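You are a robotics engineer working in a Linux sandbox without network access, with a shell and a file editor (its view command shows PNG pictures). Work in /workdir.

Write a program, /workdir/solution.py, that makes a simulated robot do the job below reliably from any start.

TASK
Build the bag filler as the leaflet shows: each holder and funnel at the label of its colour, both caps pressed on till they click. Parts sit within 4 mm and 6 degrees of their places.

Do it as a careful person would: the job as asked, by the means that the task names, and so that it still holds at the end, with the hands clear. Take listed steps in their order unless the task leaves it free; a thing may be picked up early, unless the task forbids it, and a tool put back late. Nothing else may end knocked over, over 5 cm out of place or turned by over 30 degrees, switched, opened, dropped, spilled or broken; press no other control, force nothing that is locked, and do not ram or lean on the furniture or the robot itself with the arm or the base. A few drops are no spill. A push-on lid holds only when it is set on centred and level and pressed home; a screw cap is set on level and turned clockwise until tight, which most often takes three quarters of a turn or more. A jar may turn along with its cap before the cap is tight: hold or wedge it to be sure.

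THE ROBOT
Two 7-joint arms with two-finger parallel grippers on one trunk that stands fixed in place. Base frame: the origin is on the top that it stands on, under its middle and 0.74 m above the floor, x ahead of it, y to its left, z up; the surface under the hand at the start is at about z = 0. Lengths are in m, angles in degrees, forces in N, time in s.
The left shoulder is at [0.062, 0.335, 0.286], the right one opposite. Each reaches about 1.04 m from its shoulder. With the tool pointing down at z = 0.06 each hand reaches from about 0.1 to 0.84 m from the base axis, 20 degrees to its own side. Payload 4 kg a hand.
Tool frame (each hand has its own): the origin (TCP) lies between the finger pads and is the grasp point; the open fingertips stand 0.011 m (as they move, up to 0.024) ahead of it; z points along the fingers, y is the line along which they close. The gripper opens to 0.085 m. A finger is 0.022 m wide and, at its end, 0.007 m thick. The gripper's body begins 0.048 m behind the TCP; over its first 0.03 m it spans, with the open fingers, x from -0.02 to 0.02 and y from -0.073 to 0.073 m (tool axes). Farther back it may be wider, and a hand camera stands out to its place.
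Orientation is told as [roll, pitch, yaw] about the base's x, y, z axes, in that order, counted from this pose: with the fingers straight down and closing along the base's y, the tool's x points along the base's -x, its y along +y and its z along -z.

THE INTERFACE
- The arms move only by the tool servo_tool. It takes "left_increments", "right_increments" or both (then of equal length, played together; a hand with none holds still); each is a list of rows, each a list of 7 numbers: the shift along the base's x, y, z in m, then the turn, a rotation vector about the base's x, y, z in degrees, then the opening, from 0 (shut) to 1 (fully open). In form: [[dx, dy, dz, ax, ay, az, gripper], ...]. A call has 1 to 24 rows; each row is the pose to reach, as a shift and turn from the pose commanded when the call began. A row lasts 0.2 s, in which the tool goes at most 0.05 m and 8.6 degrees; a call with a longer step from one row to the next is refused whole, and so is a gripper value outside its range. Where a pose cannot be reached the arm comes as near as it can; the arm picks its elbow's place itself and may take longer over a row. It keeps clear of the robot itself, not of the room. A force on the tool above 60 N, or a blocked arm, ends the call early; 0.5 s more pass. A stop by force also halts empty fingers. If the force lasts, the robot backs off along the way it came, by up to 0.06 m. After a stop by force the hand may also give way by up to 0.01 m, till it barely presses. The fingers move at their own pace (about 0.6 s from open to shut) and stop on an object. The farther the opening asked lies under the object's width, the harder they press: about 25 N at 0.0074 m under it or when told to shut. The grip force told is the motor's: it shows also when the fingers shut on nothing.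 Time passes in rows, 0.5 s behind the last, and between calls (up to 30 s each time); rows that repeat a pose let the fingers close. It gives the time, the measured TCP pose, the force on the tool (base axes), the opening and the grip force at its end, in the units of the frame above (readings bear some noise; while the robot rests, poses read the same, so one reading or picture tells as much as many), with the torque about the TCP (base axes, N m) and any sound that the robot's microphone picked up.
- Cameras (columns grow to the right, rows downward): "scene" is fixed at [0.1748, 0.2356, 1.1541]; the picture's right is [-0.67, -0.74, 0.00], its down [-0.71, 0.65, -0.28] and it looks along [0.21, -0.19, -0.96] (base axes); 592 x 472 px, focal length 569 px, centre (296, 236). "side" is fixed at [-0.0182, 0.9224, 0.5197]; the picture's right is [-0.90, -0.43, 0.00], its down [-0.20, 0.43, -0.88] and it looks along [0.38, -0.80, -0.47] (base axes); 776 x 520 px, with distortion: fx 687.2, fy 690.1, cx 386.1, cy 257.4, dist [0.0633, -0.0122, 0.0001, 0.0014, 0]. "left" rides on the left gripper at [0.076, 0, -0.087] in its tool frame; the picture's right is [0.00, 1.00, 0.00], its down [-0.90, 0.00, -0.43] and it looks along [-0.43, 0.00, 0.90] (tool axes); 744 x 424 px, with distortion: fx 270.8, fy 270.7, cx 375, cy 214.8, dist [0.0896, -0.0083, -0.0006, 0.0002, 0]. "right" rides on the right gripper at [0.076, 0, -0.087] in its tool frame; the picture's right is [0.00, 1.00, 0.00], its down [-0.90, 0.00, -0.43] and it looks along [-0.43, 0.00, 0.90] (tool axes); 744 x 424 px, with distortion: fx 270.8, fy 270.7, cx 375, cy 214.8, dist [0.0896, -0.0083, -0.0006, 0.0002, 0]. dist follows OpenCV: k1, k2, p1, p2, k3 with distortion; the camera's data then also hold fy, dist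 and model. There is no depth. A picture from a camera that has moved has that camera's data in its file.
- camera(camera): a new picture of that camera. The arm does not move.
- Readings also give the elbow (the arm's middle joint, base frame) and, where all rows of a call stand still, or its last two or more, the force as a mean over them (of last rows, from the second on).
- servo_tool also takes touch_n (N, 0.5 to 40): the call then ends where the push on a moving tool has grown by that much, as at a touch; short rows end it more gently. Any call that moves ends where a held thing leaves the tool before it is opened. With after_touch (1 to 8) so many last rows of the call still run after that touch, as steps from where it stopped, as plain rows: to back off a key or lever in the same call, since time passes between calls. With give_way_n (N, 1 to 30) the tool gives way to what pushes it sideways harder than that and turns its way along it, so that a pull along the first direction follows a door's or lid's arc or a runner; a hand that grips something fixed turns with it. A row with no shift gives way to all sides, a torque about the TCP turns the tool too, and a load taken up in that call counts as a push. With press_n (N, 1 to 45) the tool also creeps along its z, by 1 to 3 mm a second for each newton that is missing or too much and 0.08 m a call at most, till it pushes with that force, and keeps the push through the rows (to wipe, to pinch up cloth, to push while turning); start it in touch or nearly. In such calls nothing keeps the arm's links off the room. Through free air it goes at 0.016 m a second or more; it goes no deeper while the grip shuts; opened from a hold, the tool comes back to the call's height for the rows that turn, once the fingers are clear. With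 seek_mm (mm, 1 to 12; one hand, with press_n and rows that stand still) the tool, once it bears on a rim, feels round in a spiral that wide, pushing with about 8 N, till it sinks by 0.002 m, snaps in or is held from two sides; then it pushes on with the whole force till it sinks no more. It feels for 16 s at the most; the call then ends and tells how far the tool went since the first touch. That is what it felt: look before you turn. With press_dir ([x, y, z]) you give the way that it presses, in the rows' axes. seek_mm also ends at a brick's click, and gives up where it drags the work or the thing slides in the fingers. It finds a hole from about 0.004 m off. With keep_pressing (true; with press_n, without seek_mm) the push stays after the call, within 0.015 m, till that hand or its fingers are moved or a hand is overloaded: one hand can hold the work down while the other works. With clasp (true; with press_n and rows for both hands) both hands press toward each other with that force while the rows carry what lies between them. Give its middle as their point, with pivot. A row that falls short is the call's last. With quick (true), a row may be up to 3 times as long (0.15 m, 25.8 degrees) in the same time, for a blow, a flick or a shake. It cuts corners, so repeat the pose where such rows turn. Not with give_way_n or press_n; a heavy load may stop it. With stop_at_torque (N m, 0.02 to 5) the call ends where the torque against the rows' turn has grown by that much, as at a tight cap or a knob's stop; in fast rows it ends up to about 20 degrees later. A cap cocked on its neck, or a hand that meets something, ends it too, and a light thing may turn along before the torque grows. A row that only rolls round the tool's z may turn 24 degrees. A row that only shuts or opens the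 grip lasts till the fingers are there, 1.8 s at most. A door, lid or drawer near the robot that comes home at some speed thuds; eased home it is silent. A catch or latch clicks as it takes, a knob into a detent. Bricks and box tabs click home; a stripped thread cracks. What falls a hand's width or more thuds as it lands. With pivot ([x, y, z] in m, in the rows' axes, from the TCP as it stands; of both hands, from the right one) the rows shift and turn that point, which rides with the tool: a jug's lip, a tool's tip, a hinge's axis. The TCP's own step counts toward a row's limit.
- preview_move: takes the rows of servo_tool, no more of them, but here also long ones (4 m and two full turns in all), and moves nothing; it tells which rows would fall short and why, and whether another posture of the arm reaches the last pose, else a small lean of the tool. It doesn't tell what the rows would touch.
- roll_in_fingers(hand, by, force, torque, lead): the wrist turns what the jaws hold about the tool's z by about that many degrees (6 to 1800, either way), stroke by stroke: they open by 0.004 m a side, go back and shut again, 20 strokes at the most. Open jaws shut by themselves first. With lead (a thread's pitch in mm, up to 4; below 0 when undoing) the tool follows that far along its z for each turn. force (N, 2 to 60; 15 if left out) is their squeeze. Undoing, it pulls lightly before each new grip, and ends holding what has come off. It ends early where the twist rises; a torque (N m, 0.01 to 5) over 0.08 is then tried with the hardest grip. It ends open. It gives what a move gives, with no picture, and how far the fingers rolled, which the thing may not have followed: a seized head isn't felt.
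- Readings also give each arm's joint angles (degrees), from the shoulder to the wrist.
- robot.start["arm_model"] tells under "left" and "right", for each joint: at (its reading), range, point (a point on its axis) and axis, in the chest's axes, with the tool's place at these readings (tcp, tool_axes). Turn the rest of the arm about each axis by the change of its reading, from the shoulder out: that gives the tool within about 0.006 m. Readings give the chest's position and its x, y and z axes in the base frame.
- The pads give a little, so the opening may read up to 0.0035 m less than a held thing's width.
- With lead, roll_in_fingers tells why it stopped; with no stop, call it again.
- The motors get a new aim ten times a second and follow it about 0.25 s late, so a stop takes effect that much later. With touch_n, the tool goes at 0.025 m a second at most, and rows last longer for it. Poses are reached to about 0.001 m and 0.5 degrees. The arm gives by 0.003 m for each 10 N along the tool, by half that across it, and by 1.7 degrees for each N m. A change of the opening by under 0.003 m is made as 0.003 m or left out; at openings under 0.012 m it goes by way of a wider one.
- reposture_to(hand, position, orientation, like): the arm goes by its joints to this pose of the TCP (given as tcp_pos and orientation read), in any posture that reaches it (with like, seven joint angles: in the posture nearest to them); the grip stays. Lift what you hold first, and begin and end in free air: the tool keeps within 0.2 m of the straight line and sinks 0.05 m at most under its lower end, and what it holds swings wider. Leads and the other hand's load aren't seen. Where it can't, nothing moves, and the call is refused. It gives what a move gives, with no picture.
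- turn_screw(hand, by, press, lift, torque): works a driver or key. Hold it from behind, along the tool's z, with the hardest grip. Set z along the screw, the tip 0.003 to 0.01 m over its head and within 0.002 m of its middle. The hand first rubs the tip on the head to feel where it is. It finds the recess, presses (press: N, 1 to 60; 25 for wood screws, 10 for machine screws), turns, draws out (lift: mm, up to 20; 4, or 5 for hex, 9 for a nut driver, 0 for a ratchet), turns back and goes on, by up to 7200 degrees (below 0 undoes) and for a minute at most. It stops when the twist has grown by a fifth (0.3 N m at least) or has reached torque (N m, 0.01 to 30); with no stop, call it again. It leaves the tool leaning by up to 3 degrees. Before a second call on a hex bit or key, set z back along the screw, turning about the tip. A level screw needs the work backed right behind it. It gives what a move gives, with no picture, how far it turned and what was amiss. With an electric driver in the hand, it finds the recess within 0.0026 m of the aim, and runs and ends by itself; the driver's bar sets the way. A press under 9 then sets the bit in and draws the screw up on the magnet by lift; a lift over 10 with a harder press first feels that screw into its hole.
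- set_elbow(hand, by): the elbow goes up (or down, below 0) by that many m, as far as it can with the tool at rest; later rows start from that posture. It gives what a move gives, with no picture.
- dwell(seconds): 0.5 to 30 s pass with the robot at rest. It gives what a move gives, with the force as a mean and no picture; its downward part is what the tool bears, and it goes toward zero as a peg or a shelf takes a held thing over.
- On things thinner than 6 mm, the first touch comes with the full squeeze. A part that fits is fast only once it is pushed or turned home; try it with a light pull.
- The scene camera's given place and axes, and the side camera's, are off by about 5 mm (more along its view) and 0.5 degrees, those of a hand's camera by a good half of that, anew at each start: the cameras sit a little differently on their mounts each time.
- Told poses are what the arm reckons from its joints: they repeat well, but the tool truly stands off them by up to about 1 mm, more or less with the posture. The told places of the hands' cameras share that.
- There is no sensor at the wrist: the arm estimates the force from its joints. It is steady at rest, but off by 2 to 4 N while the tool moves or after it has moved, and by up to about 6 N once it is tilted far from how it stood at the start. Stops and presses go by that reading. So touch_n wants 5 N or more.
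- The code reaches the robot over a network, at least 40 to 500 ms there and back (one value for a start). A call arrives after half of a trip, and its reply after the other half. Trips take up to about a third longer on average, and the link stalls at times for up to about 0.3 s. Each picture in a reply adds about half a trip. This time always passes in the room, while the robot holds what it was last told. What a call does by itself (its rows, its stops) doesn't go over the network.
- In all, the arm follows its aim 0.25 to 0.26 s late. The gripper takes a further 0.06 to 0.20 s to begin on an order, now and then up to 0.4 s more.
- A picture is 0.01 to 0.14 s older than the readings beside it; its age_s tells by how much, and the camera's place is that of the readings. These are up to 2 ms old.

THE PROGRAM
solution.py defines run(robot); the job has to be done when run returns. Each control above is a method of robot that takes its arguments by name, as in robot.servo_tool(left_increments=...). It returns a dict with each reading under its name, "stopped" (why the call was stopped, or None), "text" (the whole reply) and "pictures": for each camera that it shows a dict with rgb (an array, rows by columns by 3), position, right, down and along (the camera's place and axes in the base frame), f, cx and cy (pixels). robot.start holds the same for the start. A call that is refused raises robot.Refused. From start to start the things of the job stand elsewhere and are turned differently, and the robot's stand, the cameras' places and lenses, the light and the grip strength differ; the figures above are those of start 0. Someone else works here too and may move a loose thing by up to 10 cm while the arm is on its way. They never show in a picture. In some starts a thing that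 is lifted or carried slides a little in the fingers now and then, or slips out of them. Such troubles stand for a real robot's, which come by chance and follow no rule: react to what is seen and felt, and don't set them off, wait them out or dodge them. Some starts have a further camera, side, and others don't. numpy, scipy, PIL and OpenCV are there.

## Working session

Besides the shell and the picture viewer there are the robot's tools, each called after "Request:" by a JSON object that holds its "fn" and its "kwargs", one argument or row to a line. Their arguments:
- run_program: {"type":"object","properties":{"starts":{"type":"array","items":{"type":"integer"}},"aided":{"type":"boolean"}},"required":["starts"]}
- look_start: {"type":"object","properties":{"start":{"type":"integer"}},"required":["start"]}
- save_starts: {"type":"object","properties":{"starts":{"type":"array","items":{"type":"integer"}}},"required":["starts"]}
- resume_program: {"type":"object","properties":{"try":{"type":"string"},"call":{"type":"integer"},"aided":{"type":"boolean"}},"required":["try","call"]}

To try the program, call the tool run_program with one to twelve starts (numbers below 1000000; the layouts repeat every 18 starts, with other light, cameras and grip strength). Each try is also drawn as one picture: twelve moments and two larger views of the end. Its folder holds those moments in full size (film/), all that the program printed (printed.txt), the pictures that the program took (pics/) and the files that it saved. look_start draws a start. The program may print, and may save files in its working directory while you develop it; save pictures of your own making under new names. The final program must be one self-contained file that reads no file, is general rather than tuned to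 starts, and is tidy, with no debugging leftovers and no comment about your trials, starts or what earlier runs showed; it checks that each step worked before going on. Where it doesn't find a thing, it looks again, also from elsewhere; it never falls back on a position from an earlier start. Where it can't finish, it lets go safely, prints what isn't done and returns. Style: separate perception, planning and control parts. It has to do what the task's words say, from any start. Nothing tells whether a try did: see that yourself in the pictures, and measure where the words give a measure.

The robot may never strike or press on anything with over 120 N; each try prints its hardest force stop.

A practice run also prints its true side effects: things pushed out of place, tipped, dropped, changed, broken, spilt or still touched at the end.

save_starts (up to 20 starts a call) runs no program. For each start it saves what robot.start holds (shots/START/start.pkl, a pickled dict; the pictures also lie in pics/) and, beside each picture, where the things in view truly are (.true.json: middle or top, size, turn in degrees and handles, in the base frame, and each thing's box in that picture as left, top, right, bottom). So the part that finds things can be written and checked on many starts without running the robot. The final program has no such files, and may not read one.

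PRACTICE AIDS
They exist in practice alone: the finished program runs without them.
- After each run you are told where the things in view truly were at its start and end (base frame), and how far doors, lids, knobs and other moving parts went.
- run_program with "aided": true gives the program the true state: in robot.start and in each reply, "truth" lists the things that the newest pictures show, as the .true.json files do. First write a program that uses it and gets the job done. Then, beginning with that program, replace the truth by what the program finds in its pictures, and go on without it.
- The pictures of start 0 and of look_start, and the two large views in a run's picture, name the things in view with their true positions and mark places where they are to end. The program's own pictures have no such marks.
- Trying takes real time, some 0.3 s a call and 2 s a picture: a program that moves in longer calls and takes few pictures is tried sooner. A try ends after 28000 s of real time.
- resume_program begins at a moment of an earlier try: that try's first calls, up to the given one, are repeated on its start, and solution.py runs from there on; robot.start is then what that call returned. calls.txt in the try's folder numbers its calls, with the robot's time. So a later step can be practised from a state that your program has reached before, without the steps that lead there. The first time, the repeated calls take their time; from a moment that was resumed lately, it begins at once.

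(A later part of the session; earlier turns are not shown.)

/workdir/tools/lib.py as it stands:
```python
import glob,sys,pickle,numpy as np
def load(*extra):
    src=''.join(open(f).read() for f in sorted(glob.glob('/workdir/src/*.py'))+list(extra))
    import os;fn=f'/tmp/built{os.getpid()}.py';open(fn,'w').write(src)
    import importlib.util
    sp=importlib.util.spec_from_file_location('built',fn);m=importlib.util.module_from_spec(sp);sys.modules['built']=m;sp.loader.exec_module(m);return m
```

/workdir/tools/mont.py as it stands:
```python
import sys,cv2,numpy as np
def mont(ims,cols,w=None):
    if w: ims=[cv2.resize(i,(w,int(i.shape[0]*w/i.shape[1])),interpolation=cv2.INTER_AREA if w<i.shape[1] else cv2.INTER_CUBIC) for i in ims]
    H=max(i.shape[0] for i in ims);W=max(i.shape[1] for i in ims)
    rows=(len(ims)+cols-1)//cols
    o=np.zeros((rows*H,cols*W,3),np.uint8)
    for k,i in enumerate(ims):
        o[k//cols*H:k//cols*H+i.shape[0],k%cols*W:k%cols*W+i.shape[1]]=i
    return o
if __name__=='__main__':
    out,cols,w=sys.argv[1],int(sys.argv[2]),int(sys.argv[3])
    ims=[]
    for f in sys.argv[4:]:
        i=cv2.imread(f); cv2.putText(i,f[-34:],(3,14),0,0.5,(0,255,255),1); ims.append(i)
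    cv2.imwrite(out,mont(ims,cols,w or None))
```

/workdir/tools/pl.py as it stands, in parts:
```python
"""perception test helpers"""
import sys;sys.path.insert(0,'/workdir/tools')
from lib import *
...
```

Request:
{"fn": "run_program", "kwargs": {
  "starts": [1],
  "aided": true
}}

```text
start 1: the program ran to its end; ended at 2436 s after 1374 calls; force stops 0; side effects: none; picture: runs/011_start1/film.png
truly, at the start (base frame, m): filler base middle [0.284, 0.156, 0.013], turned 34.0 degrees; upright middle [0.385, 0.581, 0.078], turned -83.0 degrees; upright middle [0.393, 0.506, 0.078], turned -83.0 degrees; funnel deck middle [0.336, 0.394, 0.021], turned 7.0 degrees; red bag holder middle [0.193, -0.261, 0.034], turned -113.0 degrees; red funnel middle [0.432, -0.172, 0.05], turned -90.0 degrees; stopper middle [0.415, -0.237, 0.047], turned -36.0 degrees; yellow bag holder middle [0.264, -0.046, 0.034], turned 25.0 degrees; yellow funnel middle [0.321, -0.305, 0.05], turned 42.0 degrees; stopper middle [0.491, -0.322, 0.039], turned -127.0 degrees; green bag holder middle [0.218, -0.157, 0.034], turned -47.0 degrees; green funnel middle [0.439, -0.044, 0.05], turned 126.0 degrees; stopper middle [0.497, -0.122, 0.047], turned -148.0 degrees; locking cap middle [0.224, 0.598, 0.018], turned -47.0 degrees; locking cap middle [0.191, 0.516, 0.018], turned 112.0 degrees; filler leaflet middle [0.621, 0.153, 0.133], turned -91.0 degrees
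truly, at the end (base frame, m): filler base middle [0.21, 0.105, 0.013], turned 32.0 degrees; upright middle [0.093, 0.033, 0.076], turned -148.0 degrees; upright middle [0.231, 0.241, 0.028], turned -94.0 degrees; funnel deck middle [0.176, 0.111, 0.071], turned 89.0 degrees; red bag holder middle [0.136, 0.071, 0.042], turned -148.0 degrees; red funnel middle [0.429, -0.232, 0.05], turned -76.0 degrees; stopper middle [0.428, -0.299, 0.047], turned -22.0 degrees; yellow bag holder middle [0.213, 0.102, 0.046], turned 32.0 degrees; yellow funnel middle [0.337, -0.435, 0.023], turned 15.0 degrees; stopper middle [0.503, -0.364, 0.039], turned -155.0 degrees; green bag holder middle [0.2, 0.196, 0.032], turned 89.0 degrees; green funnel middle [0.404, -0.106, 0.05], turned 140.0 degrees; stopper middle [0.479, -0.168, 0.047], turned -134.0 degrees; locking cap middle [0.047, 0.033, 0.01], turned -151.0 degrees; locking cap middle [0.163, 0.243, 0.03], turned 87.0 degrees; funnel board middle [0.337, -0.256, 0.012], turned -76.0 degrees
Setback: the yellow holder would not go in.
Setback: a holder is not as it was seen before.
Setback: a upright is not as it was seen before.
Setback: the second cap doesn't sit right.
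Setback: a cap has slid too far in the fingers.
Setback: the left arm found no way.
Setback: a cap is not as it was seen before.
Setback: a holder is not as it was seen before.
Setback: a holder is no longer where it was.
Setback: there is no way to bring the green holder to its place.
Setback: a holder is not as it was seen before.
Setback: the left hand met something on its way to a holder.
Setback: the left hand met something on its way to a holder.
Setback: a holder is not as it was seen before.
Setback: there is no way to bring the red holder to its place.
Setback: there is no way to bring the red holder to its place.
Setback: there is no way to bring the red holder to its place.
Setback: there is no way to bring the red holder to its place.
Setback: there is no way to bring the red holder to its place.
Setback: there is no way to bring the red holder to its place.
Setback: there is no way to bring the red holder to its place.
Setback: there is no way to bring the red holder to its place.
Setback: there is no way to bring the red holder to its place.
Setback: there is no way to bring the red holder to its place.
Setback: there is no way to bring the red holder to its place.
Setback: there is no way to bring the red holder to its place.
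Not in place: red holder, green holder, first upright, second upright, deck, first cap, second cap, red funnel, yellow funnel, green funnel, stopper of the red funnel, stopper of the yellow funnel, stopper of the green funnel.
calls 1374 views 457 cpu 488 real 1717
```

View /workdir/runs/011_start1/film.png

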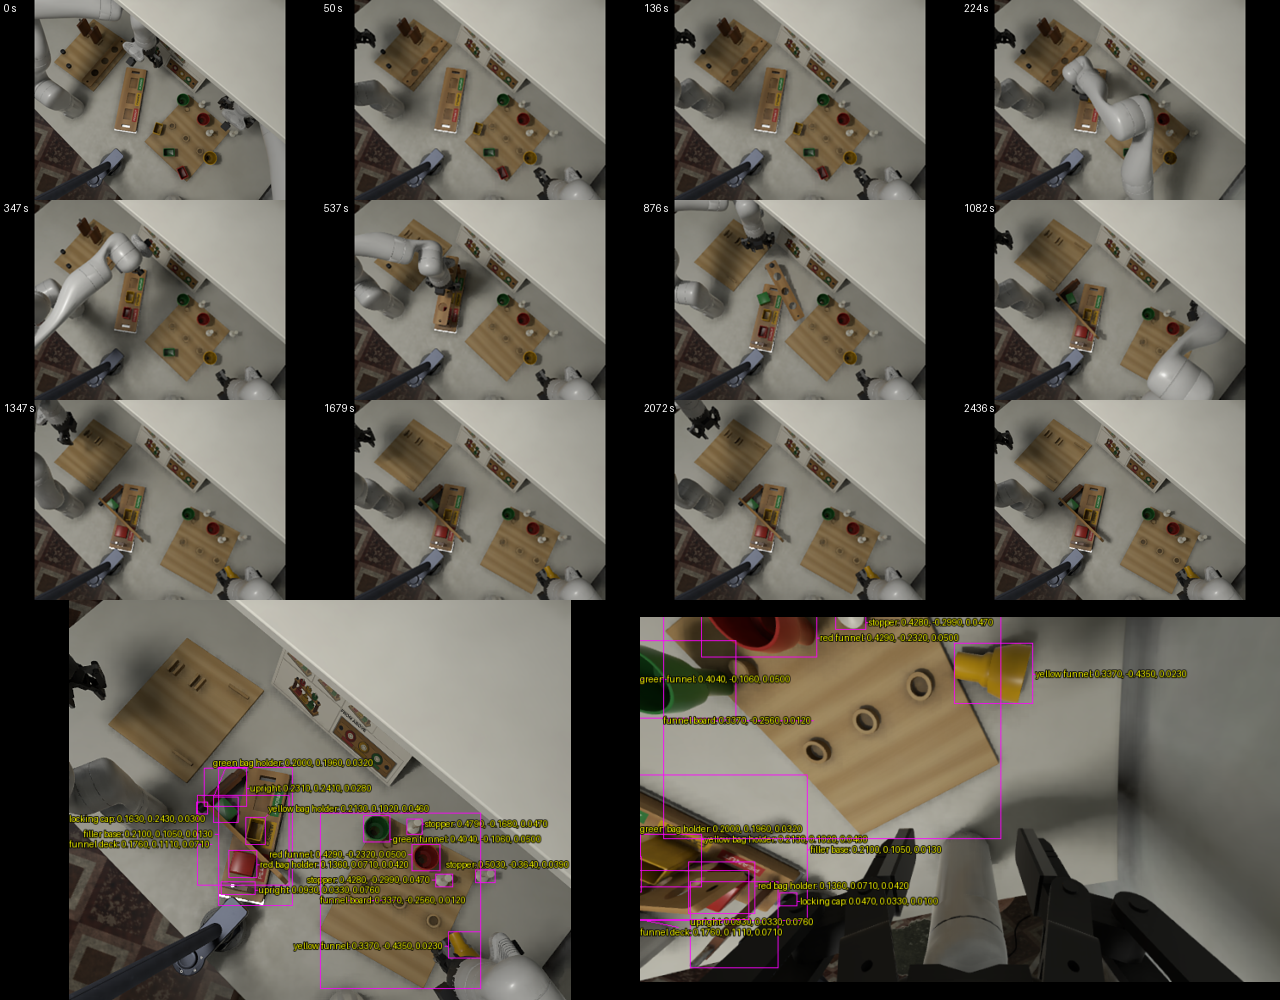

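```bash
cd /workdir/runs/011_start1; ls; grep -n "PLAN\|SETBACK" log.txt | head -40; awk '/PLAN/{n++} n==1' log.txt | cut -c1-170 | head -90
```

```text
calls.txt
film
film.png
log.txt
pics
printed.txt
solution.py
views.pkl
70:PLAN call 69 yellow holder [ 0.264 -0.045  0.034] -> yellow holder right grip 0 tilts 0/0 cpu 0 real 123
154:SETBACK the yellow holder would not go in
168:PLAN call 145 yellow holder [ 0.264 -0.044  0.034] -> yellow holder right grip 0 tilts 0/0 cpu 0 real 182
214:PLAN call 179 red holder [ 0.193 -0.26   0.034] -> red holder left grip 0 tilts 0/0 cpu 0 real 208
255:PLAN call 210 green holder [ 0.219 -0.156  0.034] -> green holder left grip 0 tilts 0/0 cpu 0 real 236
260:SETBACK a holder is not as it was seen before
268:PLAN call 220 green holder [ 0.219 -0.156  0.034] -> green holder left grip 3 tilts 0/0 cpu 0 real 248
318:PLAN call 258 brown upright [0.394 0.507 0.078] -> second upright left grip 0 tilts 0/0 cpu 0 real 281
351:PLAN call 283 brown upright [0.386 0.581 0.078] -> first upright left grip 0 tilts 0/0 cpu 0 real 304
360:SETBACK a upright is not as it was seen before
365:PLAN call 294 brown upright [0.385 0.581 0.078] -> first upright left grip 0 tilts 0/0 cpu 0 real 315
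400:PLAN call 321  deck [0.336 0.395 0.022] -> deck left grip 0 tilts 0/0 cpu 0 real 341
439:PLAN call 350 black cap [0.192 0.516 0.018] -> second cap left grip 1 tilts 15/15 cpu 2 real 372
484:SETBACK the second cap doesn't sit right
489:PLAN call 389 black cap [0.225 0.599 0.018] -> first cap left grip 0 tilts 0/0 cpu 0 real 410
509:SETBACK a cap has slid too far in the fingers
515:PLAN call 409 black cap [0.399 0.234 0.145] -> first cap left grip 0 tilts 0/0 cpu 0 real 436
533:SETBACK the left arm found no way
547:PLAN call 435 black cap [0.399 0.234 0.144] -> first cap left grip 0 tilts 0/0 cpu 0 real 464
552:SETBACK a cap is not as it was seen before
609:PLAN call 489 green holder [0.25  0.178 0.034] -> green holder left grip 0 tilts 45/45 cpu 0 real 559
614:SETBACK a holder is not as it was seen before
669:SETBACK a holder is no longer where it was
722:SETBACK there is no way to bring the green holder to its place
768:PLAN call 636 green holder [0.216 0.221 0.026] -> green holder right grip 0 tilts 0/0 cpu 0 real 753
778:SETBACK a holder is not as it was seen before
827:PLAN call 692 green holder [0.216 0.221 0.026] -> green holder left grip 2 tilts 45/45 cpu 0 real 817
838:SETBACK the left hand met something on its way to a holder
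893:PLAN call 754 green holder [0.216 0.221 0.026] -> green holder left grip 2 tilts 59/30 cpu 0 real 883
902:SETBACK the left hand met something on its way to a holder
958:PLAN call 815 green holder [0.201 0.196 0.032] -> [ 0.26  -0.08   0.034] right grip 1 tilts 15/60 cpu 8 real 964
965:SETBACK a holder is not as it was seen before
1018:SETBACK there is no way to bring the red holder to its place
1061:SETBACK there is no way to bring the red holder to its place
1110:SETBACK there is no way to bring the red holder to its place
1157:SETBACK there is no way to bring the red holder to its place
1202:SETBACK there is no way to bring the red holder to its place
1250:SETBACK there is no way to bring the red holder to its place
1298:SETBACK there is no way to bring the red holder to its place
1341:SETBACK there is no way to bring the red holder to its place
PLAN call 69 yellow holder [ 0.264 -0.045  0.034] -> yellow holder right grip 0 tilts 0/0 cpu 0 real 123
   70 servo r 24  t162 [263.3, -45.4, 130.7] F [-1.3, 0.6, 0.1] w 85.2  
   71 servo r 2  t163 [263.3, -45.2, 130.7] F [-1.2, 0.7, 0.1] w 56.0  
   72 LOOK r view 24 _sight
      followed holder 0.62 moved [0.5, -0.3, -0.1] 0.4 err[-0.0, 0.7, -0.1] tilt 0.3/0 dyaw 0.1
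   73 servo r 2  t164 [263.8, -45.7, 131.8] F [-1.4, 0.1, -0.2] w 56.0  
   74 servo r 2  t165 [264.2, -45.7, 131.4] F [-0.8, 0.3, -0.2] w 56.0  
   75 servo r 2  t166 [263.6, -46.1, 131.3] F [0.2, 1.0, 0.1] w 56.0  
   76 servo r 16 {'touch_n': 6.0} t170 [263.9, -45.0, 61.0] F [-1.0, 0.5, -0.2] w 56.0  
   77 LOOK r view 25 _sight
      followed holder 0.64 moved [-0.2, -0.2, -0.5] 0.2 err[-0.3, 0.5, -0.7] tilt 0.2/0 dyaw 0.1
   78 servo r 2  t172 [263.9, -45.0, 61.1] F [-0.7, 0.9, -0.5] w 36.0  
   79 servo r 5 {'touch_n': 18.0} t173 [263.9, -45.2, 75.9] F [-0.6, 0.7, 0.0] w 36.0  
   80 servo r 3  t174 [263.3, -45.2, 100.8] F [-1.0, 0.2, -0.8] w 36.0  
   81 servo r 8  t176 [285.0, 156.5, 111.5] F [-1.3, 0.2, -0.1] w 36.0  
   82 LOOK r view 26 _lined_up
      seen_in_hand holder 0.56 moved [-0.0, 0.2, -0.8] 0.3 err[-0.0, 0.3, -1.0] tilt 0.7/0 dyaw -0.8
      followed base 0.83 moved [-0.1, 0.2, -0.2] 0.0 err[0.4, 1.0, 0.8] tilt 0.1/0 dyaw 0.1
   83 servo r 2  t178 [285.0, 156.6, 121.3] F [-0.3, 0.4, -0.4] w 36.0  
   84 servo r 2  t179 [284.2, 157.5, 112.1] F [-0.9, 0.8, -0.3] w 36.0  
   85 LOOK r view 27 _lined_up
      seen_in_hand holder 0.59 moved [-0.2, -0.3, -0.4] 0.2 err[-0.2, -0.2, -1.8] tilt 0.3/0 dyaw -0.7
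      followed base 0.83 moved [0.1, -0.1, -0.0] 0.0 err[0.5, 0.9, 0.7] tilt 0.2/0 dyaw 0.1
   86 servo r 3  t181 [285.3, 156.5, 88.1] F [-1.0, 0.5, 0.0] w 36.0  
   87 servo r 2  t182 [285.0, 158.4, 87.9] F [-1.2, 1.1, -0.1] w 36.0  
   88 servo r 2  t183 [285.1, 156.6, 87.5] F [-0.8, 0.9, 0.3] w 36.0  
   89 LOOK r view 28 _lined_up
      seen_in_hand holder 0.63 moved [-0.2, 0.3, 0.1] 0.1 err[-0.5, 0.2, -1.3] tilt 0.3/0 dyaw 0.3
      followed base 0.84 moved [-0.1, 0.2, -0.1] 0.0 err[0.5, 1.0, 0.6] tilt 0.2/0 dyaw 0.1
   90 servo r 2  t184 [284.9, 158.2, 87.0] F [-1.3, -0.3, 0.0] w 36.0  
   91 servo r 2  t185 [284.8, 157.3, 88.2] F [-0.8, 0.9, -0.6] w 36.0  
   92 servo r 2  t186 [284.6, 157.2, 87.8] F [-0.9, 0.8, -0.9] w 36.0  
   93 servo r 10 {'touch_n': 6.0} t188 [284.7, 158.2, 79.3] F [-1.2, 0.9, 1.1] w 36.0 stopped in row 7 (right hand): the force on the tool changed 
   94 servo r 4  t189 [285.4, 157.3, 87.3] F [0.1, 0.7, -1.9] w 36.0  
   95 servo r 2  t191 [284.5, 157.5, 87.4] F [-1.1, 0.2, -1.5] w 36.0  
   96 servo r 2  t192 [284.8, 157.9, 87.6] F [-1.2, 1.0, -0.6] w 36.0  
   97 servo r 2  t192 [285.9, 157.3, 87.6] F [-0.1, 1.0, -0.6] w 36.0  
   98 LOOK r view 29 _lined_up
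      seen_in_hand holder 0.61 moved [-0.3, -0.6, 0.2] 0.2 err[0.0, 0.2, -1.1] tilt 0.1/0 dyaw -0.5
      followed base 0.83 moved [-0.1, -0.4, -0.0] 0.0 err[0.4, 0.6, 0.6] tilt 0.2/0 dyaw 0.1
   99 servo r 2  t194 [285.0, 157.7, 87.4] F [0.0, 0.8, 0.2] w 36.0  
   100 servo r 2  t195 [284.7, 156.8, 87.2] F [-0.6, 0.6, 0.2] w 36.0  
   101 servo r 2  t196 [285.5, 157.5, 87.0] F [-1.5, 0.3, -0.1] w 36.0  
   102 servo r 9 {'touch_n': 6.0} t198 [285.4, 158.4, 79.5] F [-1.3, 0.3, 0.8] w 36.0 stopped in row 8 (right hand): the force on the tool changed 
   103 servo r 3  t199 [284.6, 157.5, 87.0] F [0.0, 0.9, -0.7] w 36.0  
   104 servo r 2  t200 [286.1, 157.7, 86.5] F [-1.5, 1.3, -0.1] w 36.0  
   105 servo r 2  t201 [284.8, 157.5, 88.0] F [-0.3, 1.2, 0.4] w 36.0  
   106 servo r 2  t202 [284.8, 157.4, 87.8] F [-0.9, -0.1, 0.4] w 36.0  
   107 LOOK r view 30 _lined_up
      seen_in_hand holder 0.62 moved [0.3, 0.3, -0.1] 0.0 err[-0.9, -0.2, -1.9] tilt 0.2/0 dyaw 0.4
      followed base 0.84 moved [-0.1, 0.1, -0.0] 0.0 err[0.2, 0.7, 0.6] tilt 0.2/0 dyaw 0.1
   108 servo r 2  t204 [287.3, 157.5, 86.4] F [-0.7, 1.4, -0.1] w 36.0  
   109 servo r 2  t204 [286.6, 157.7, 88.1] F [-1.0, 1.0, -0.2] w 36.0  
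   110 servo r 2  t205 [286.5, 156.5, 86.9] F [-0.6, 0.8, 0.9] w 36.0  
   111 servo r 9 {'touch_n': 6.0} t208 [287.2, 157.7, 79.3] F [-0.9, 0.9, 1.0] w 36.0 stopped in row 8 (right hand): the force on the tool changed 
   112 servo r 4  t209 [287.0, 157.4, 87.2] F [-0.3, 0.6, -0.1] w 36.0  
   113 servo r 2  t210 [284.5, 157.0, 87.4] F [-0.7, 0.4, 1.3] w 36.0  
   114 servo r 2  t211 [284.6, 157.0, 87.2] F [-0.4, 0.1, 0.3] w 36.0  
   115 LOOK r view 31 _lined_up
      seen_in_hand holder 0.62 moved [-0.1, -0.1, 0.1] 0.1 err[-0.0, 0.3, -1.5] tilt 0.2/0 dyaw 0.3
      followed base 0.83 moved [0.2, -0.0, 0.0] 0.0 err[0.5, 0.7, 0.7] tilt 0.2/0 dyaw 0.1
   116 servo r 2  t212 [283.7, 157.7, 87.1] F [0.8, 0.1, 0.0] w 36.0  
   117 servo r 2  t213 [282.6, 156.7, 88.3] F [-0.6, 0.8, -0.5] w 36.0  
   118 servo r 2  t214 [283.3, 157.6, 87.0] F [-0.5, 0.1, 1.2] w 36.0  
   119 servo r 9 {'touch_n': 6.0} t216 [283.3, 158.5, 79.1] F [-0.8, 1.0, 1.3] w 36.0 stopped in row 8 (right hand): the force on the tool changed 
   120 servo r 4  t218 [282.8, 158.1, 87.4] F [-1.7, 1.2, -1.2] w 36.0  
   121 servo r 2  t219 [285.1, 157.0, 86.9] F [-1.4, 0.3, -0.4] w 36.0  
   122 servo r 2  t220 [285.2, 156.9, 88.1] F [-1.7, 1.6, 0.2] w 36.0  
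   123 servo r 2  t221 [285.2, 158.5, 86.8] F [-1.3, 0.4, -0.2] w 36.0  
   124 LOOK r view 32 _lined_up
      seen_in_hand holder 0.63 moved [0.1, -0.1, 0.0] 0.0 err[-0.4, -0.1, -1.9] tilt 0.5/0 dyaw -0.0
      followed base 0.84 moved [-0.1, 0.0, 0.1] 0.0 err[0.4, 0.7, 0.7] tilt 0.2/0 dyaw 0.1
   125 servo r 2  t222 [285.3, 158.5, 86.8] F [-1.4, 0.6, -0.5] w 36.0  
   126 servo r 2  t223 [284.8, 159.9, 87.9] F [-0.6, 0.3, 1.0] w 36.0  
   127 servo r 2  t224 [284.5, 159.4, 87.5] F [-0.7, 0.7, -0.7] w 36.0  
   128 servo r 10 {'touch_n': 6.0} t226 [285.6, 159.4, 79.1] F [0.5, 0.1, 1.0] w 36.0 stopped in row 8 (right hand): the force on the tool changed 
   129 servo r 4  t228 [285.2, 159.5, 87.5] F [-0.5, -0.1, -0.5] w 36.0  
   130 servo r 2  t228 [284.7, 157.3, 87.6] F [-1.3, 1.2, -0.8] w 36.0  
   131 LOOK r view 33 _lined_up
      seen_in_hand holder 0.63 moved [0.4, -0.1, -0.0] 0.0 err[-0.6, 0.4, -1.1] tilt 0.0/0 dyaw 0.3
      followed base 0.84 moved [0.1, -0.0, -0.0] 0.0 err[0.6, 0.7, 0.7] tilt 0.2/0 dyaw 0.1
   132 servo r 2  t230 [284.9, 155.6, 87.3] F [-0.7, 0.8, -0.7] w 36.0  
   133 servo r 9 {'touch_n': 6.0} t232 [285.0, 155.0, 79.3] F [-1.6, -0.8, 1.3] w 36.0 stopped in row 7 (right hand): the force on the tool changed 
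   134 servo r 4  t233 [284.9, 155.5, 87.6] F [-1.3, 1.6, -1.6] w 36.0  
SETBACK the yellow holder would not go in
   135 servo r 3  t234 [284.9, 155.1, 127.7] F [0.7, 0.4, -1.5] w 36.0  
   136 servo r 8  t236 [264.4, -44.5, 101.9] F [0.3, 1.0, -1.5] w 36.0  
   137 LOOK r view 34 _lined_up
      seen_in_hand holder 0.64 moved [-0.2, 0.1, -0.2] 0.1 err[-0.2, -0.1, -1.0] tilt 0.4/1 dyaw 0.5
   138 servo r 3  t238 [263.4, -44.8, 69.2] F [-1.3, 0.3, 0.0] w 36.0  
```

```bash
cd /workdir/runs/011_start1; sed -n '168,213p;240,262p' log.txt | cut -c1-125 | sed 's/stopped in row.*/STOP/'
```

```text
PLAN call 145 yellow holder [ 0.264 -0.044  0.034] -> yellow holder right grip 0 tilts 0/0 cpu 0 real 182
   146 servo r 2  t248 [264.3, -45.4, 131.7] F [-0.6, 1.5, -0.6] w 56.0  
   147 LOOK r view 36 _sight
      followed holder 0.65 moved [0.4, 0.1, -0.2] 0.3 err[0.4, 0.8, -0.2] tilt 0.3/0 dyaw 0.2
   148 servo r 2  t249 [264.1, -44.3, 131.0] F [-0.3, 1.2, -0.8] w 56.0  
   149 servo r 15 {'touch_n': 6.0} t252 [264.3, -44.3, 61.0] F [-0.6, 0.5, 0.7] w 56.0  
   150 LOOK r view 37 _sight
      followed holder 0.63 moved [-0.6, -0.5, -0.5] 0.2 err[-0.2, 0.4, -0.7] tilt 0.2/0 dyaw 0.1
   151 servo r 2  t255 [264.4, -44.2, 61.3] F [-0.5, 0.5, 0.4] w 36.0  
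   152 servo r 5 {'touch_n': 18.0} t256 [263.8, -44.4, 76.2] F [-0.9, 0.2, -1.0] w 36.0  
   153 servo r 3  t257 [263.9, -44.4, 100.7] F [-0.2, 1.0, -0.9] w 36.0  
   154 servo r 8  t260 [284.7, 156.6, 111.3] F [-1.2, -0.1, 0.2] w 36.0  
   155 LOOK r view 38 _lined_up
      seen_in_hand holder 0.52 moved [-1.1, -1.1, -3.3] 0.9 err[-1.1, -0.2, -4.0] tilt 0.7/1 dyaw -0.1
      followed base 0.84 moved [-0.1, -0.1, 0.1] 0.0 err[0.5, 0.6, 0.7] tilt 0.2/0 dyaw 0.1
   156 servo r 2  t261 [284.4, 156.1, 121.1] F [-0.7, 0.2, -0.2] w 36.0  
   157 servo r 2  t262 [287.4, 158.3, 114.9] F [-0.5, -0.6, -0.1] w 36.0  
   158 LOOK r view 39 _lined_up
      seen_in_hand holder 0.59 moved [0.5, 0.2, 0.4] 0.3 err[-1.3, -0.2, -3.9] tilt 0.1/1 dyaw -0.3
      followed base 0.85 moved [0.1, 0.3, -0.0] 0.0 err[0.6, 0.8, 0.7] tilt 0.2/0 dyaw 0.1
   159 servo r 3  t264 [285.2, 158.0, 89.3] F [-1.0, 1.1, -0.2] w 36.0  
   160 servo r 2  t265 [287.0, 158.0, 89.7] F [-0.7, 1.4, -0.9] w 36.0  
   161 servo r 2  t266 [286.1, 158.7, 89.2] F [-0.6, 1.2, -0.3] w 36.0  
   162 LOOK r view 40 _lined_up
      seen_in_hand holder 0.61 moved [0.1, 0.3, 0.4] 0.1 err[-0.5, -0.6, -3.2] tilt 0.2/1 dyaw -0.8
      followed base 0.83 moved [-0.0, -0.1, 0.1] 0.0 err[0.5, 0.7, 0.8] tilt 0.2/0 dyaw 0.1
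   163 servo r 2  t267 [285.4, 158.1, 89.4] F [0.8, 1.5, -0.5] w 36.0  
   164 servo r 2  t268 [286.1, 157.1, 90.4] F [-0.2, 1.0, 1.2] w 36.0  
   165 servo r 2  t269 [286.4, 157.7, 88.8] F [-0.6, 0.8, 0.3] w 36.0  
   166 servo r 9 {'touch_n': 6.0} t271 [286.1, 158.8, 79.6] F [-1.1, 0.2, 1.7] w 36.0 STOP
   167 servo r 4  t273 [286.6, 158.8, 89.5] F [-2.1, 0.9, -0.8] w 36.0  
   168 servo r 2  t274 [285.3, 157.5, 88.9] F [0.4, -0.3, -1.4] w 36.0  
   169 servo r 2  t275 [286.1, 158.3, 90.6] F [-0.7, 0.5, -0.5] w 36.0  
   170 servo r 2  t277 [286.3, 157.2, 88.0] F [-1.0, 1.1, 0.3] w 36.0  
   171 LOOK r view 41 _lined_up
      seen_in_hand holder 0.58 moved [0.1, 0.1, -0.4] 0.1 err[-1.0, 0.1, -3.8] tilt 0.1/1 dyaw -0.3
      followed base 0.83 moved [0.0, 0.0, -0.2] 0.0 err[0.6, 0.8, 0.7] tilt 0.2/0 dyaw 0.1
   172 servo r 2  t278 [285.3, 158.3, 89.2] F [-0.1, 1.4, 0.2] w 36.0  
   173 servo r 2  t279 [286.3, 157.7, 90.1] F [-0.3, 0.8, -0.5] w 36.0  
   174 servo r 2  t280 [286.0, 157.5, 88.9] F [-0.2, 1.5, -0.7] w 36.0  
   175 servo r 9 {'touch_n': 6.0} t283 [285.4, 158.0, 73.6] F [-1.5, -0.1, 0.0] w 36.0  
   176 servo r 2  t284 [285.4, 158.1, 73.7] F [-1.5, 0.5, 0.5] w 56.0  
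   177 servo r 6 {'touch_n': 12.0} t286 [285.6, 158.3, 93.4] F [-0.3, 0.0, 0.2] w 56.0  
   178 servo r 4  t287 [285.6, 158.0, 144.3] F [-0.1, 1.0, -0.9] w 56.0  
   179 LOOK r view 42 _confirm
      followed holder 0.7 moved [-0.7, -0.7, -0.4] 0.6 err[-0.6, 0.2, -1.7] tilt 0.6/0 dyaw 0.2
   199 servo l 3  t324 [217.5, 110.9, 92.1] F [1.3, 0.4, -0.3] w 36.0  
   200 servo l 2  t325 [217.6, 110.8, 92.2] F [1.3, 0.8, -0.3] w 36.0  
   201 servo l 2  t326 [218.2, 111.3, 92.0] F [1.2, 0.2, 0.3] w 36.0  
   202 LOOK l view 47 _lined_up
      seen_in_hand holder 0.72 moved [0.1, 0.4, 0.0] 0.1 err[0.0, -0.4, -1.2] tilt 0.3/0 dyaw 0.4
      followed base 0.79 moved [0.1, 0.1, 0.1] 0.0 err[0.8, 0.1, 1.1] tilt 0.1/0 dyaw 0.1
   203 servo l 2  t328 [217.7, 112.2, 91.8] F [1.4, 0.2, 0.7] w 36.0  
   204 servo l 2  t328 [217.7, 110.8, 93.0] F [1.2, 0.1, 0.2] w 36.0  
   205 servo l 2  t329 [217.7, 110.7, 91.8] F [1.0, -0.1, 0.2] w 36.0  
   206 servo l 9 {'touch_n': 6.0} t332 [217.5, 110.8, 76.3] F [0.9, 0.0, 1.1] w 36.0  
   207 servo l 2  t333 [217.6, 110.9, 76.3] F [1.4, 0.2, 0.1] w 56.0  
   208 servo l 5 {'touch_n': 12.0} t335 [218.0, 111.3, 96.2] F [0.4, -0.8, 0.2] w 56.0  
   209 servo l 4  t336 [218.6, 111.7, 146.1] F [0.1, -0.9, 0.0] w 56.0  
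   210 LOOK l view 48 _confirm
      followed holder 0.69 moved [-0.2, -0.1, 0.1] 0.3 err[0.0, -0.0, -0.8] tilt 0.2/0 dyaw 0.1
PLAN call 210 green holder [ 0.219 -0.156  0.034] -> green holder left grip 0 tilts 0/0 cpu 0 real 236
   211 servo l 15  t340 [218.7, -157.0, 131.6] F [1.0, -0.5, 0.2] w 56.0  
   212 servo l 2  t341 [218.5, -156.8, 131.8] F [0.9, -0.4, 0.1] w 56.0  
   213 LOOK l view 49 _sight
      followed holder 0.59 moved [0.4, -0.0, 0.1] 0.3 err[1.0, 0.7, 0.1] tilt 0.3/0 dyaw 0.5
SETBACK a holder is not as it was seen before
   214 servo l 15  t345 [363.6, 188.4, 287.3] F [1.0, -0.5, -0.1] w 56.0  
   215 repos l 0  t347 [364.1, 187.6, 287.4] F [1.0, 0.1, 0.4] w 56.0  
```

```bash
cd /workdir/runs/011_start1; sed -n '335,350p;356,360p;415,532p' log.txt | cut -c1-185 | sed 's/stopped in row.*changed/STOP/' | grep -v "servo . 2  t\|LOOK.*_lined"
```

```text
      seen_in_hand upright 0.8 moved [-0.3, 1.6, -0.4] 0.2 err[0.6, 1.4, -1.1] tilt 0.5/0 dyaw -0.3
      followed base 0.77 moved [0.3, 0.4, -0.0] 0.0 err[1.0, 0.8, 1.3] tilt 0.2/0 dyaw 0.2
   273 servo l 3  t442 [398.5, 232.5, 155.6] F [1.1, -0.7, 0.8] w 12.0  
      seen_in_hand upright 0.81 moved [0.7, -0.2, -0.1] 0.3 err[0.2, 1.3, -1.5] tilt 0.3/0 dyaw 0.2
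      followed base 0.75 moved [-0.2, -0.2, -0.0] 0.0 err[0.8, 0.6, 1.2] tilt 0.2/0 dyaw 0.1
   279 servo l 16 {'touch_n': 6.0} t450 [399.4, 231.5, 127.8] F [1.0, -1.2, 0.9] w 12.0  
   281 servo l 6 {'touch_n': 12.0} t452 [399.1, 231.9, 147.3] F [0.6, -0.4, 0.0] w 32.0  
   282 servo l 4  t454 [399.4, 231.8, 197.3] F [0.6, -0.6, 0.1] w 32.0  
   283 LOOK l view 63 _confirm
      followed upright 0.84 moved [-0.1, 0.4, -0.1] 0.7 err[1.2, 1.1, -0.5] tilt 0.4/0 dyaw 0.4
   288 servo l 9  t465 [386.0, 581.9, 199.0] F [-0.5, -0.5, 1.2] w 32.0  
   290 LOOK l view 64 _sight
      followed upright 0.52 moved [-0.7, 0.2, -0.0] 0.7 err[0.1, 0.4, -0.0] tilt 0.3/0 dyaw -0.3
SETBACK a upright is not as it was seen before
      seen_in_hand deck 0.88 moved [0.3, 0.5, 0.0] 0.2 err[0.4, -0.2, 0.5] tilt 0.4/0 dyaw -0.2
      followed base 0.75 moved [-0.5, -0.3, -0.1] 0.1 err[0.8, 0.8, 1.2] tilt 0.2/0 dyaw 0.1
   336 servo l 4  t537 [284.3, 156.3, 191.1] F [1.6, 0.1, -1.0] w 58.0  
      seen_in_hand deck 0.84 moved [-0.1, -0.1, -0.2] 0.1 err[0.5, 0.2, -0.4] tilt 0.5/0 dyaw 0.3
      followed base 0.71 moved [-0.0, -0.2, -0.0] 0.0 err[0.7, 0.7, 1.2] tilt 0.2/0 dyaw 0.1
      seen_in_hand deck 0.84 moved [-0.1, -0.1, -0.4] 0.1 err[0.5, 0.1, 0.3] tilt 0.5/0 dyaw 0.3
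   339 servo l 3  t540 [284.9, 156.5, 169.8] F [0.8, -0.1, -0.6] w 58.0  
      seen_in_hand deck 0.86 moved [-0.1, 0.0, 0.4] 0.1 err[0.8, 0.2, 0.3] tilt 0.6/0 dyaw -0.3
   346 servo l 17 {'touch_n': 6.0} t549 [284.6, 156.5, 140.4] F [0.3, -0.8, 2.1] w 58.0 STOP 
   348 servo l 6 {'touch_n': 12.0} t552 [284.4, 156.2, 161.2] F [-0.1, -0.8, 0.6] w 78.0  
   349 servo l 4  t553 [284.5, 155.7, 210.7] F [1.4, -1.4, 0.6] w 78.0  
   350 LOOK l view 78 _confirm
      followed deck 0.7 moved [0.1, 0.1, 0.0] 0.2 err[0.7, 0.4, 0.0] tilt 0.4/0 dyaw -0.2
PLAN call 350 black cap [0.192 0.516 0.018] -> second cap left grip 1 tilts 15/15 cpu 2 real 372
   351 servo l 15  t560 [203.9, 536.5, 105.0] F [0.4, 0.2, 1.4] w 78.0  
   353 LOOK l view 79 _sight
      followed cap 0.85 moved [-0.4, -1.1, 0.2] 0.8 err[0.4, -0.6, -0.3] tilt 0.0/0
   357 servo l 15 {'touch_n': 6.0} t568 [194.9, 520.4, 37.9] F [1.4, -0.1, 1.7] w 42.0  
   358 LOOK l view 80 _sight
      followed cap 0.77 moved [0.1, -0.0, 0.7] 4.3 err[0.5, -0.6, 0.4] tilt 0.0/0
   360 servo l 5 {'touch_n': 18.0} t570 [194.9, 520.4, 53.2] F [1.4, 0.1, 0.3] w 22.7  
   361 servo l 3  t572 [194.0, 520.5, 77.8] F [-0.5, -0.7, -0.5] w 22.7  
   362 servo l 8  t574 [321.2, 486.0, 126.6] F [-0.7, 1.0, 0.3] w 22.7  
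   363 repos l 0  t576 [320.2, 486.7, 126.2] F [-0.2, 0.5, 1.6] w 22.7  
   364 servo l 10  t579 [423.3, 343.2, 189.8] F [-0.1, -0.1, -0.6] w 22.7  
   365 repos l 0  t581 [422.2, 343.4, 189.8] F [0.0, 0.3, -0.2] w 22.7  
   366 servo l 4  t582 [410.7, 252.9, 201.1] F [0.6, 0.2, 0.4] w 22.7  
   367 repos l 0  t583 [410.4, 253.1, 200.8] F [0.5, -0.1, -0.4] w 22.7  
      seen_in_hand cap 0.89 moved [1.2, -0.0, 0.9] 1.3 err[1.4, -0.4, 1.3] tilt 1.3/0
      followed deck 0.8 moved [-0.2, 0.1, 0.1] 0.2 err[0.6, 0.3, 0.2] tilt 0.2/0 dyaw -0.1
      seen_in_hand cap 0.86 moved [0.3, -0.3, 0.1] 0.2 err[1.3, 0.1, 1.9] tilt 0.4/1
      followed deck 0.82 moved [0.2, -0.2, 0.1] 0.0 err[0.7, 0.1, 0.3] tilt 0.2/0 dyaw -0.1
   373 servo l 3  t588 [403.0, 231.0, 181.6] F [0.0, 0.4, -0.6] w 22.7  
      seen_in_hand cap 0.91 moved [-0.0, 0.2, 0.0] 0.0 err[1.1, -0.5, 2.0] tilt 0.2/1
      followed deck 0.81 moved [-0.1, 0.0, 0.0] 0.0 err[0.7, 0.1, 0.3] tilt 0.2/0 dyaw -0.1
   379 servo l 11 {'touch_n': 6.0} t595 [404.4, 231.0, 165.4] F [1.1, 1.2, 2.6] w 22.7 STOP 
   380 servo l 4 {'touch_n': 12.0, 'give_way_n': 3} t596 [404.2, 230.7, 165.2] F [1.4, 1.8, 6.3] w 22.7  
   381 servo l 10 {'press_n': 30, 'press_dir': [0, 0, -1]} t599 [405.4, 230.9, 159.6] F [-1.2, 4.3, 29.9] w 22.7  {'heard': 'snap'}
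   383 servo l 6 {'touch_n': 12.0} t602 [406.8, 229.8, 158.0] F [1.1, 1.5, 2.2] w 42.4 STOP  
   384 servo l 4  t603 [419.7, 226.7, 205.9] F [0.4, 0.2, 0.9] w 42.4  
   385 LOOK l view 84 _confirm
      followed cap 0.73 moved [-4.5, 2.1, 1.0] 0.5 err[-2.8, 1.6, -1.7] tilt 0.8/0
SETBACK the second cap doesn't sit right
   386 servo l 11  t606 [389.4, 250.9, 222.7] F [-0.1, 0.7, -0.4] w 42.4  
   387 LOOK l view 85 views_from
   388 servo l 21  t611 [383.0, 224.9, 224.0] F [1.0, 1.2, -0.1] w 42.4  
   389 LOOK l view 86 views_from
PLAN call 389 black cap [0.225 0.599 0.018] -> first cap left grip 0 tilts 0/0 cpu 0 real 410
   390 servo l 16  t616 [224.0, 598.7, 105.0] F [0.9, -0.6, 0.0] w 42.4  
   392 LOOK l view 87 _sight
      followed cap 0.8 moved [-0.2, -0.5, 0.2] 0.3 err[0.6, 0.1, -0.3] tilt 0.2/0
   396 servo l 16 {'touch_n': 6.0} t624 [224.8, 597.8, 36.2] F [0.8, -0.5, 0.6] w 42.4  
   397 LOOK l view 88 _sight
      followed cap 0.7 moved [-0.1, -0.2, 0.4] 1.4 err[0.5, -0.1, 0.1] tilt 0.3/0
   399 servo l 5 {'touch_n': 18.0} t627 [224.6, 597.6, 51.0] F [1.1, -0.3, 0.0] w 22.7  
   400 servo l 3  t628 [224.2, 598.0, 76.4] F [0.2, 0.1, 0.0] w 22.7  
   401 servo l 16  t632 [331.8, 290.8, 216.9] F [2.0, -0.8, 1.3] w 22.7  
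   402 repos l 0  t636 [331.4, 290.7, 216.5] F [0.3, -0.4, 0.8] w 22.7  
   403 servo l 13  t639 [170.2, 79.1, 201.1] F [0.7, -0.8, 1.6] w 22.7  
      seen_in_hand cap 0.91 moved [0.6, -0.8, 2.1] 2.4 err[0.9, -1.3, 1.9] tilt 2.6/1
      followed deck 0.83 moved [1.0, 0.1, 0.1] 0.2 err[0.7, 0.3, 0.5] tilt 0.2/0 dyaw 0.1
SETBACK a cap has slid too far in the fingers
   405 servo l 4  t640 [170.2, 78.7, 241.6] F [0.7, -0.3, 0.6] w 22.7  
   406 servo l 24 {'touch_n': 6.0} t646 [170.9, 78.4, 164.1] F [0.5, -0.5, 2.8] w 22.7 STOP 
   408 servo l 6 {'touch_n': 12.0} t649 [169.9, 78.7, 183.7] F [0.3, 0.6, 0.1] w 42.4  
   409 servo l 4  t650 [169.8, 78.8, 233.0] F [0.8, 1.2, 0.4] w 42.4  
PLAN call 409 black cap [0.399 0.234 0.145] -> first cap left grip 0 tilts 0/0 cpu 0 real 436
   410 servo l 11  t653 [399.5, 233.8, 233.8] F [0.3, -0.7, -0.6] w 42.4  
   412 LOOK l view 90 _sight
      followed cap 0.75 moved [-0.0, 0.0, 0.1] 0.3 err[1.3, 0.7, 1.1] tilt 0.1/0
   416 servo l 15 {'touch_n': 6.0} t660 [399.5, 234.3, 163.7] F [0.5, 0.8, 1.0] w 42.4  
   417 LOOK l view 91 _sight
      followed cap 0.77 moved [0.2, -0.7, 0.5] 0.5 err[1.5, -0.1, 1.6] tilt 0.3/0
   419 servo l 5 {'touch_n': 18.0} t664 [399.1, 234.1, 178.6] F [0.7, 0.9, -1.5] w 22.7  
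   420 servo l 3  t665 [399.8, 233.2, 204.3] F [0.6, 0.3, -1.1] w 22.7  
   421 servo l 11  t668 [261.2, 116.8, 216.2] F [6.6, 3.3, -0.3] w 23.1 stopped in row 10 (left hand): the arm was blocked; the comm {'heard': 'thud', 'stops so far': 1}
   422 servo l 5  t669 [263.3, 100.0, 221.5] F [10.1, 2.5, 2.5] w 23.1 stopped in row 4 (left hand): the arm was blocked; the comma {'stops so far': 2}
   423 servo l 5  t670 [265.4, 91.5, 222.6] F [9.1, 1.5, 2.1] w 23.1 stopped in row 4 (left hand): the arm was blocked; the comma {'stops so far': 3}
   424 servo l 5  t672 [266.7, 84.5, 225.0] F [11.0, 1.5, 2.9] w 23.1 stopped in row 4 (left hand): the arm was blocked; the comma {'stops so far': 4}
```

```bash
cd /workdir/runs/011_start1; python3 - <<'E'
import pickle,numpy as np
V=pickle.load(open('views.pkl','rb'));last={}
for i,v in enumerate(V[:260]):
    for t in v['truth'] or []:
        if t['name'] in('funnel board','red funnel','yellow funnel','filler frame board'):
            c=tuple(t['centre'])
            if last.get(t['name'],(0,0))[0]!=c: print(t['name'],c,t['yaw'],'view',i,'call',v['n'],'last seen at call',last.get(t['name'],(0,0))[1])
            last[t['name']]=c,v['n']
E
awk '$1>=425 && $1<=640' log.txt | grep -i "stop\|heard\|REFUS" | cut -c1-170 | head -20; sed -n '420,422p' calls.txt | cut -c1-300
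```

```text
red funnel (0.432, -0.172, 0.05) -90.0 view 0 call 8 last seen at call 0
yellow funnel (0.321, -0.305, 0.05) 42.0 view 0 call 8 last seen at call 0
funnel board (0.337, -0.172, 0.012) -90.0 view 0 call 8 last seen at call 0
filler frame board (0.326, 0.479, 0.011) -83.0 view 10 call 31 last seen at call 0
red funnel (0.429, -0.215, 0.05) -81.0 view 134 call 544 last seen at call 540
yellow funnel (0.33, -0.41, 0.023) 28.0 view 134 call 544 last seen at call 540
funnel board (0.335, -0.231, 0.012) -81.0 view 135 call 546 last seen at call 530
red funnel (0.429, -0.232, 0.05) -76.0 view 136 call 548 last seen at call 546
yellow funnel (0.337, -0.435, 0.023) 15.0 view 136 call 548 last seen at call 546
funnel board (0.337, -0.256, 0.012) -76.0 view 136 call 548 last seen at call 546
   425 servo l 4  t673 [264.0, 84.3, 263.4] F [1.1, -0.3, -1.0] w 23.1  {'stops so far': 4}
   426 servo l 11  t676 [398.4, 234.5, 203.4] F [0.0, 0.3, -1.3] w 23.1  {'stops so far': 4}
   428 servo l 3  t677 [398.2, 233.2, 170.9] F [0.4, 0.0, -1.1] w 23.1  {'stops so far': 4}
   429 servo l 2  t678 [399.0, 233.8, 171.3] F [0.0, -0.3, -1.0] w 23.1  {'stops so far': 4}
   430 servo l 2  t679 [398.3, 233.3, 170.7] F [0.4, -0.4, -0.9] w 23.1  {'stops so far': 4}
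   431 servo l 9 {'touch_n': 6.0} t682 [397.5, 234.0, 162.1] F [0.4, -0.6, -1.1] w 23.1  {'stops so far': 4}
   432 servo l 2  t683 [397.7, 234.1, 162.3] F [0.1, -0.4, 0.0] w 42.0  {'stops so far': 4}
   433 servo l 6 {'touch_n': 12.0} t685 [398.5, 233.9, 182.7] F [0.0, -0.7, 0.8] w 42.0  {'stops so far': 4}
   434 servo l 4  t686 [398.2, 233.4, 232.8] F [-0.3, 0.0, 0.1] w 42.0  {'stops so far': 4}
   436 servo l 11  t690 [398.7, 234.7, 231.8] F [1.0, -0.6, -0.9] w 42.0  {'stops so far': 4}
   437 servo l 2  t690 [398.7, 234.8, 231.7] F [1.0, -0.5, -0.8] w 42.0  {'stops so far': 4}
   439 servo l 15  t694 [163.0, 504.7, 270.6] F [2.0, 0.2, 0.2] w 42.0  {'stops so far': 4}
   440 servo r 10  t697 [379.7, -420.0, 209.8] F [-2.0, 0.3, 0.2] w 56.0  {'stops so far': 4}
   442 servo r 8  t699 [380.7, -219.9, 210.6] F [-0.9, -1.0, 0.2] w 56.0  {'stops so far': 4}
   444 servo r 8  t702 [379.7, -20.1, 209.9] F [-0.4, 1.2, 1.1] w 56.0  {'stops so far': 4}
   446 servo r 6  t703 [240.0, -60.6, 209.7] F [-0.1, 0.5, 0.2] w 56.0  {'stops so far': 4}
   448 servo r 7  t705 [239.7, -240.3, 209.8] F [-0.8, 1.3, -0.5] w 56.0  {'stops so far': 4}
   450 servo r 8  t708 [240.1, -440.0, 210.0] F [-1.2, 0.9, -0.4] w 56.0  {'stops so far': 4}
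   452 servo r 16  t712 [290.3, -438.7, 209.8] F [-0.7, 0.2, -0.2] w 56.0  {'stops so far': 4}
   454 servo r 7  t714 [289.8, -279.9, 210.5] F [-1.0, -1.1, -0.2] w 56.0  {'stops so far': 4}
420 665.2 s servo_tool
421 667.8 s servo_tool
422 669.1 s servo_tool
```

```bash
cd /workdir/runs/011_start1; awk '$1>=538 && $1<=549' log.txt | cut -c1-130; python3 - <<'E'
import sys;sys.path.insert(0,'/workdir/tools')
from pl import *
V=pickle.load(open('views.pkl','rb'))
ims=[]
for i in (132,133,134,135):
    v=V[i];im=cv2.imdecode(v['pic']['rgb'],1)[...,::-1].copy();cv2.putText(im,f"{i} call {v['n']} {v['hand']}",(3,16),0,0.6,(0,255,255),2);ims.append(im);print(v['tool'][:3,3].round(3),v['tool'][:3,2].round(2))
cv2.imwrite('/workdir/view/a.png',mont(ims,2,600))
E
```

```text
   538 LOOK l view 132 views_from
   539 servo l 7  t880 [399.9, 659.5, 209.6] F [0.2, -0.1, 0.3] w 56.0  {'stops so far': 4}
   540 LOOK l view 133 views_from
   541 servo l 19  t893 [346.6, 243.5, 134.2] F [0.4, 2.0, 2.8] w 57.2  {'stops so far': 4}
   542 repos l 0  t894 [346.4, 243.3, 133.9] F [-0.5, 1.3, 3.7] w 57.2  {'stops so far': 4}
   543 servo l 7  t896 [250.0, 194.6, 114.4] F [0.9, -0.3, -0.3] w 56.0  {'stops so far': 4}
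   544 LOOK l view 134 views_from
   545 servo l 18  t901 [233.8, 174.6, 115.9] F [0.8, 0.7, 1.0] w 56.0  {'stops so far': 4}
   546 LOOK l view 135 views_from
   547 servo l 22  t907 [241.6, 161.8, 153.1] F [1.3, 0.1, -0.2] w 56.0  {'stops so far': 4}
   548 LOOK l view 136 views_from
   549 servo l 14  t910 [263.1, 167.4, 153.3] F [-0.3, -0.3, 0.3] w 56.0  {'stops so far': 4}
[0.399 0.481 0.21 ] [ 0. -0. -1.]
[0.4  0.66 0.21] [-0. -0. -1.]
[0.25  0.195 0.114] [-0.    0.17 -0.99]
[0.234 0.175 0.116] [-0.17 -0.03 -0.98]
```

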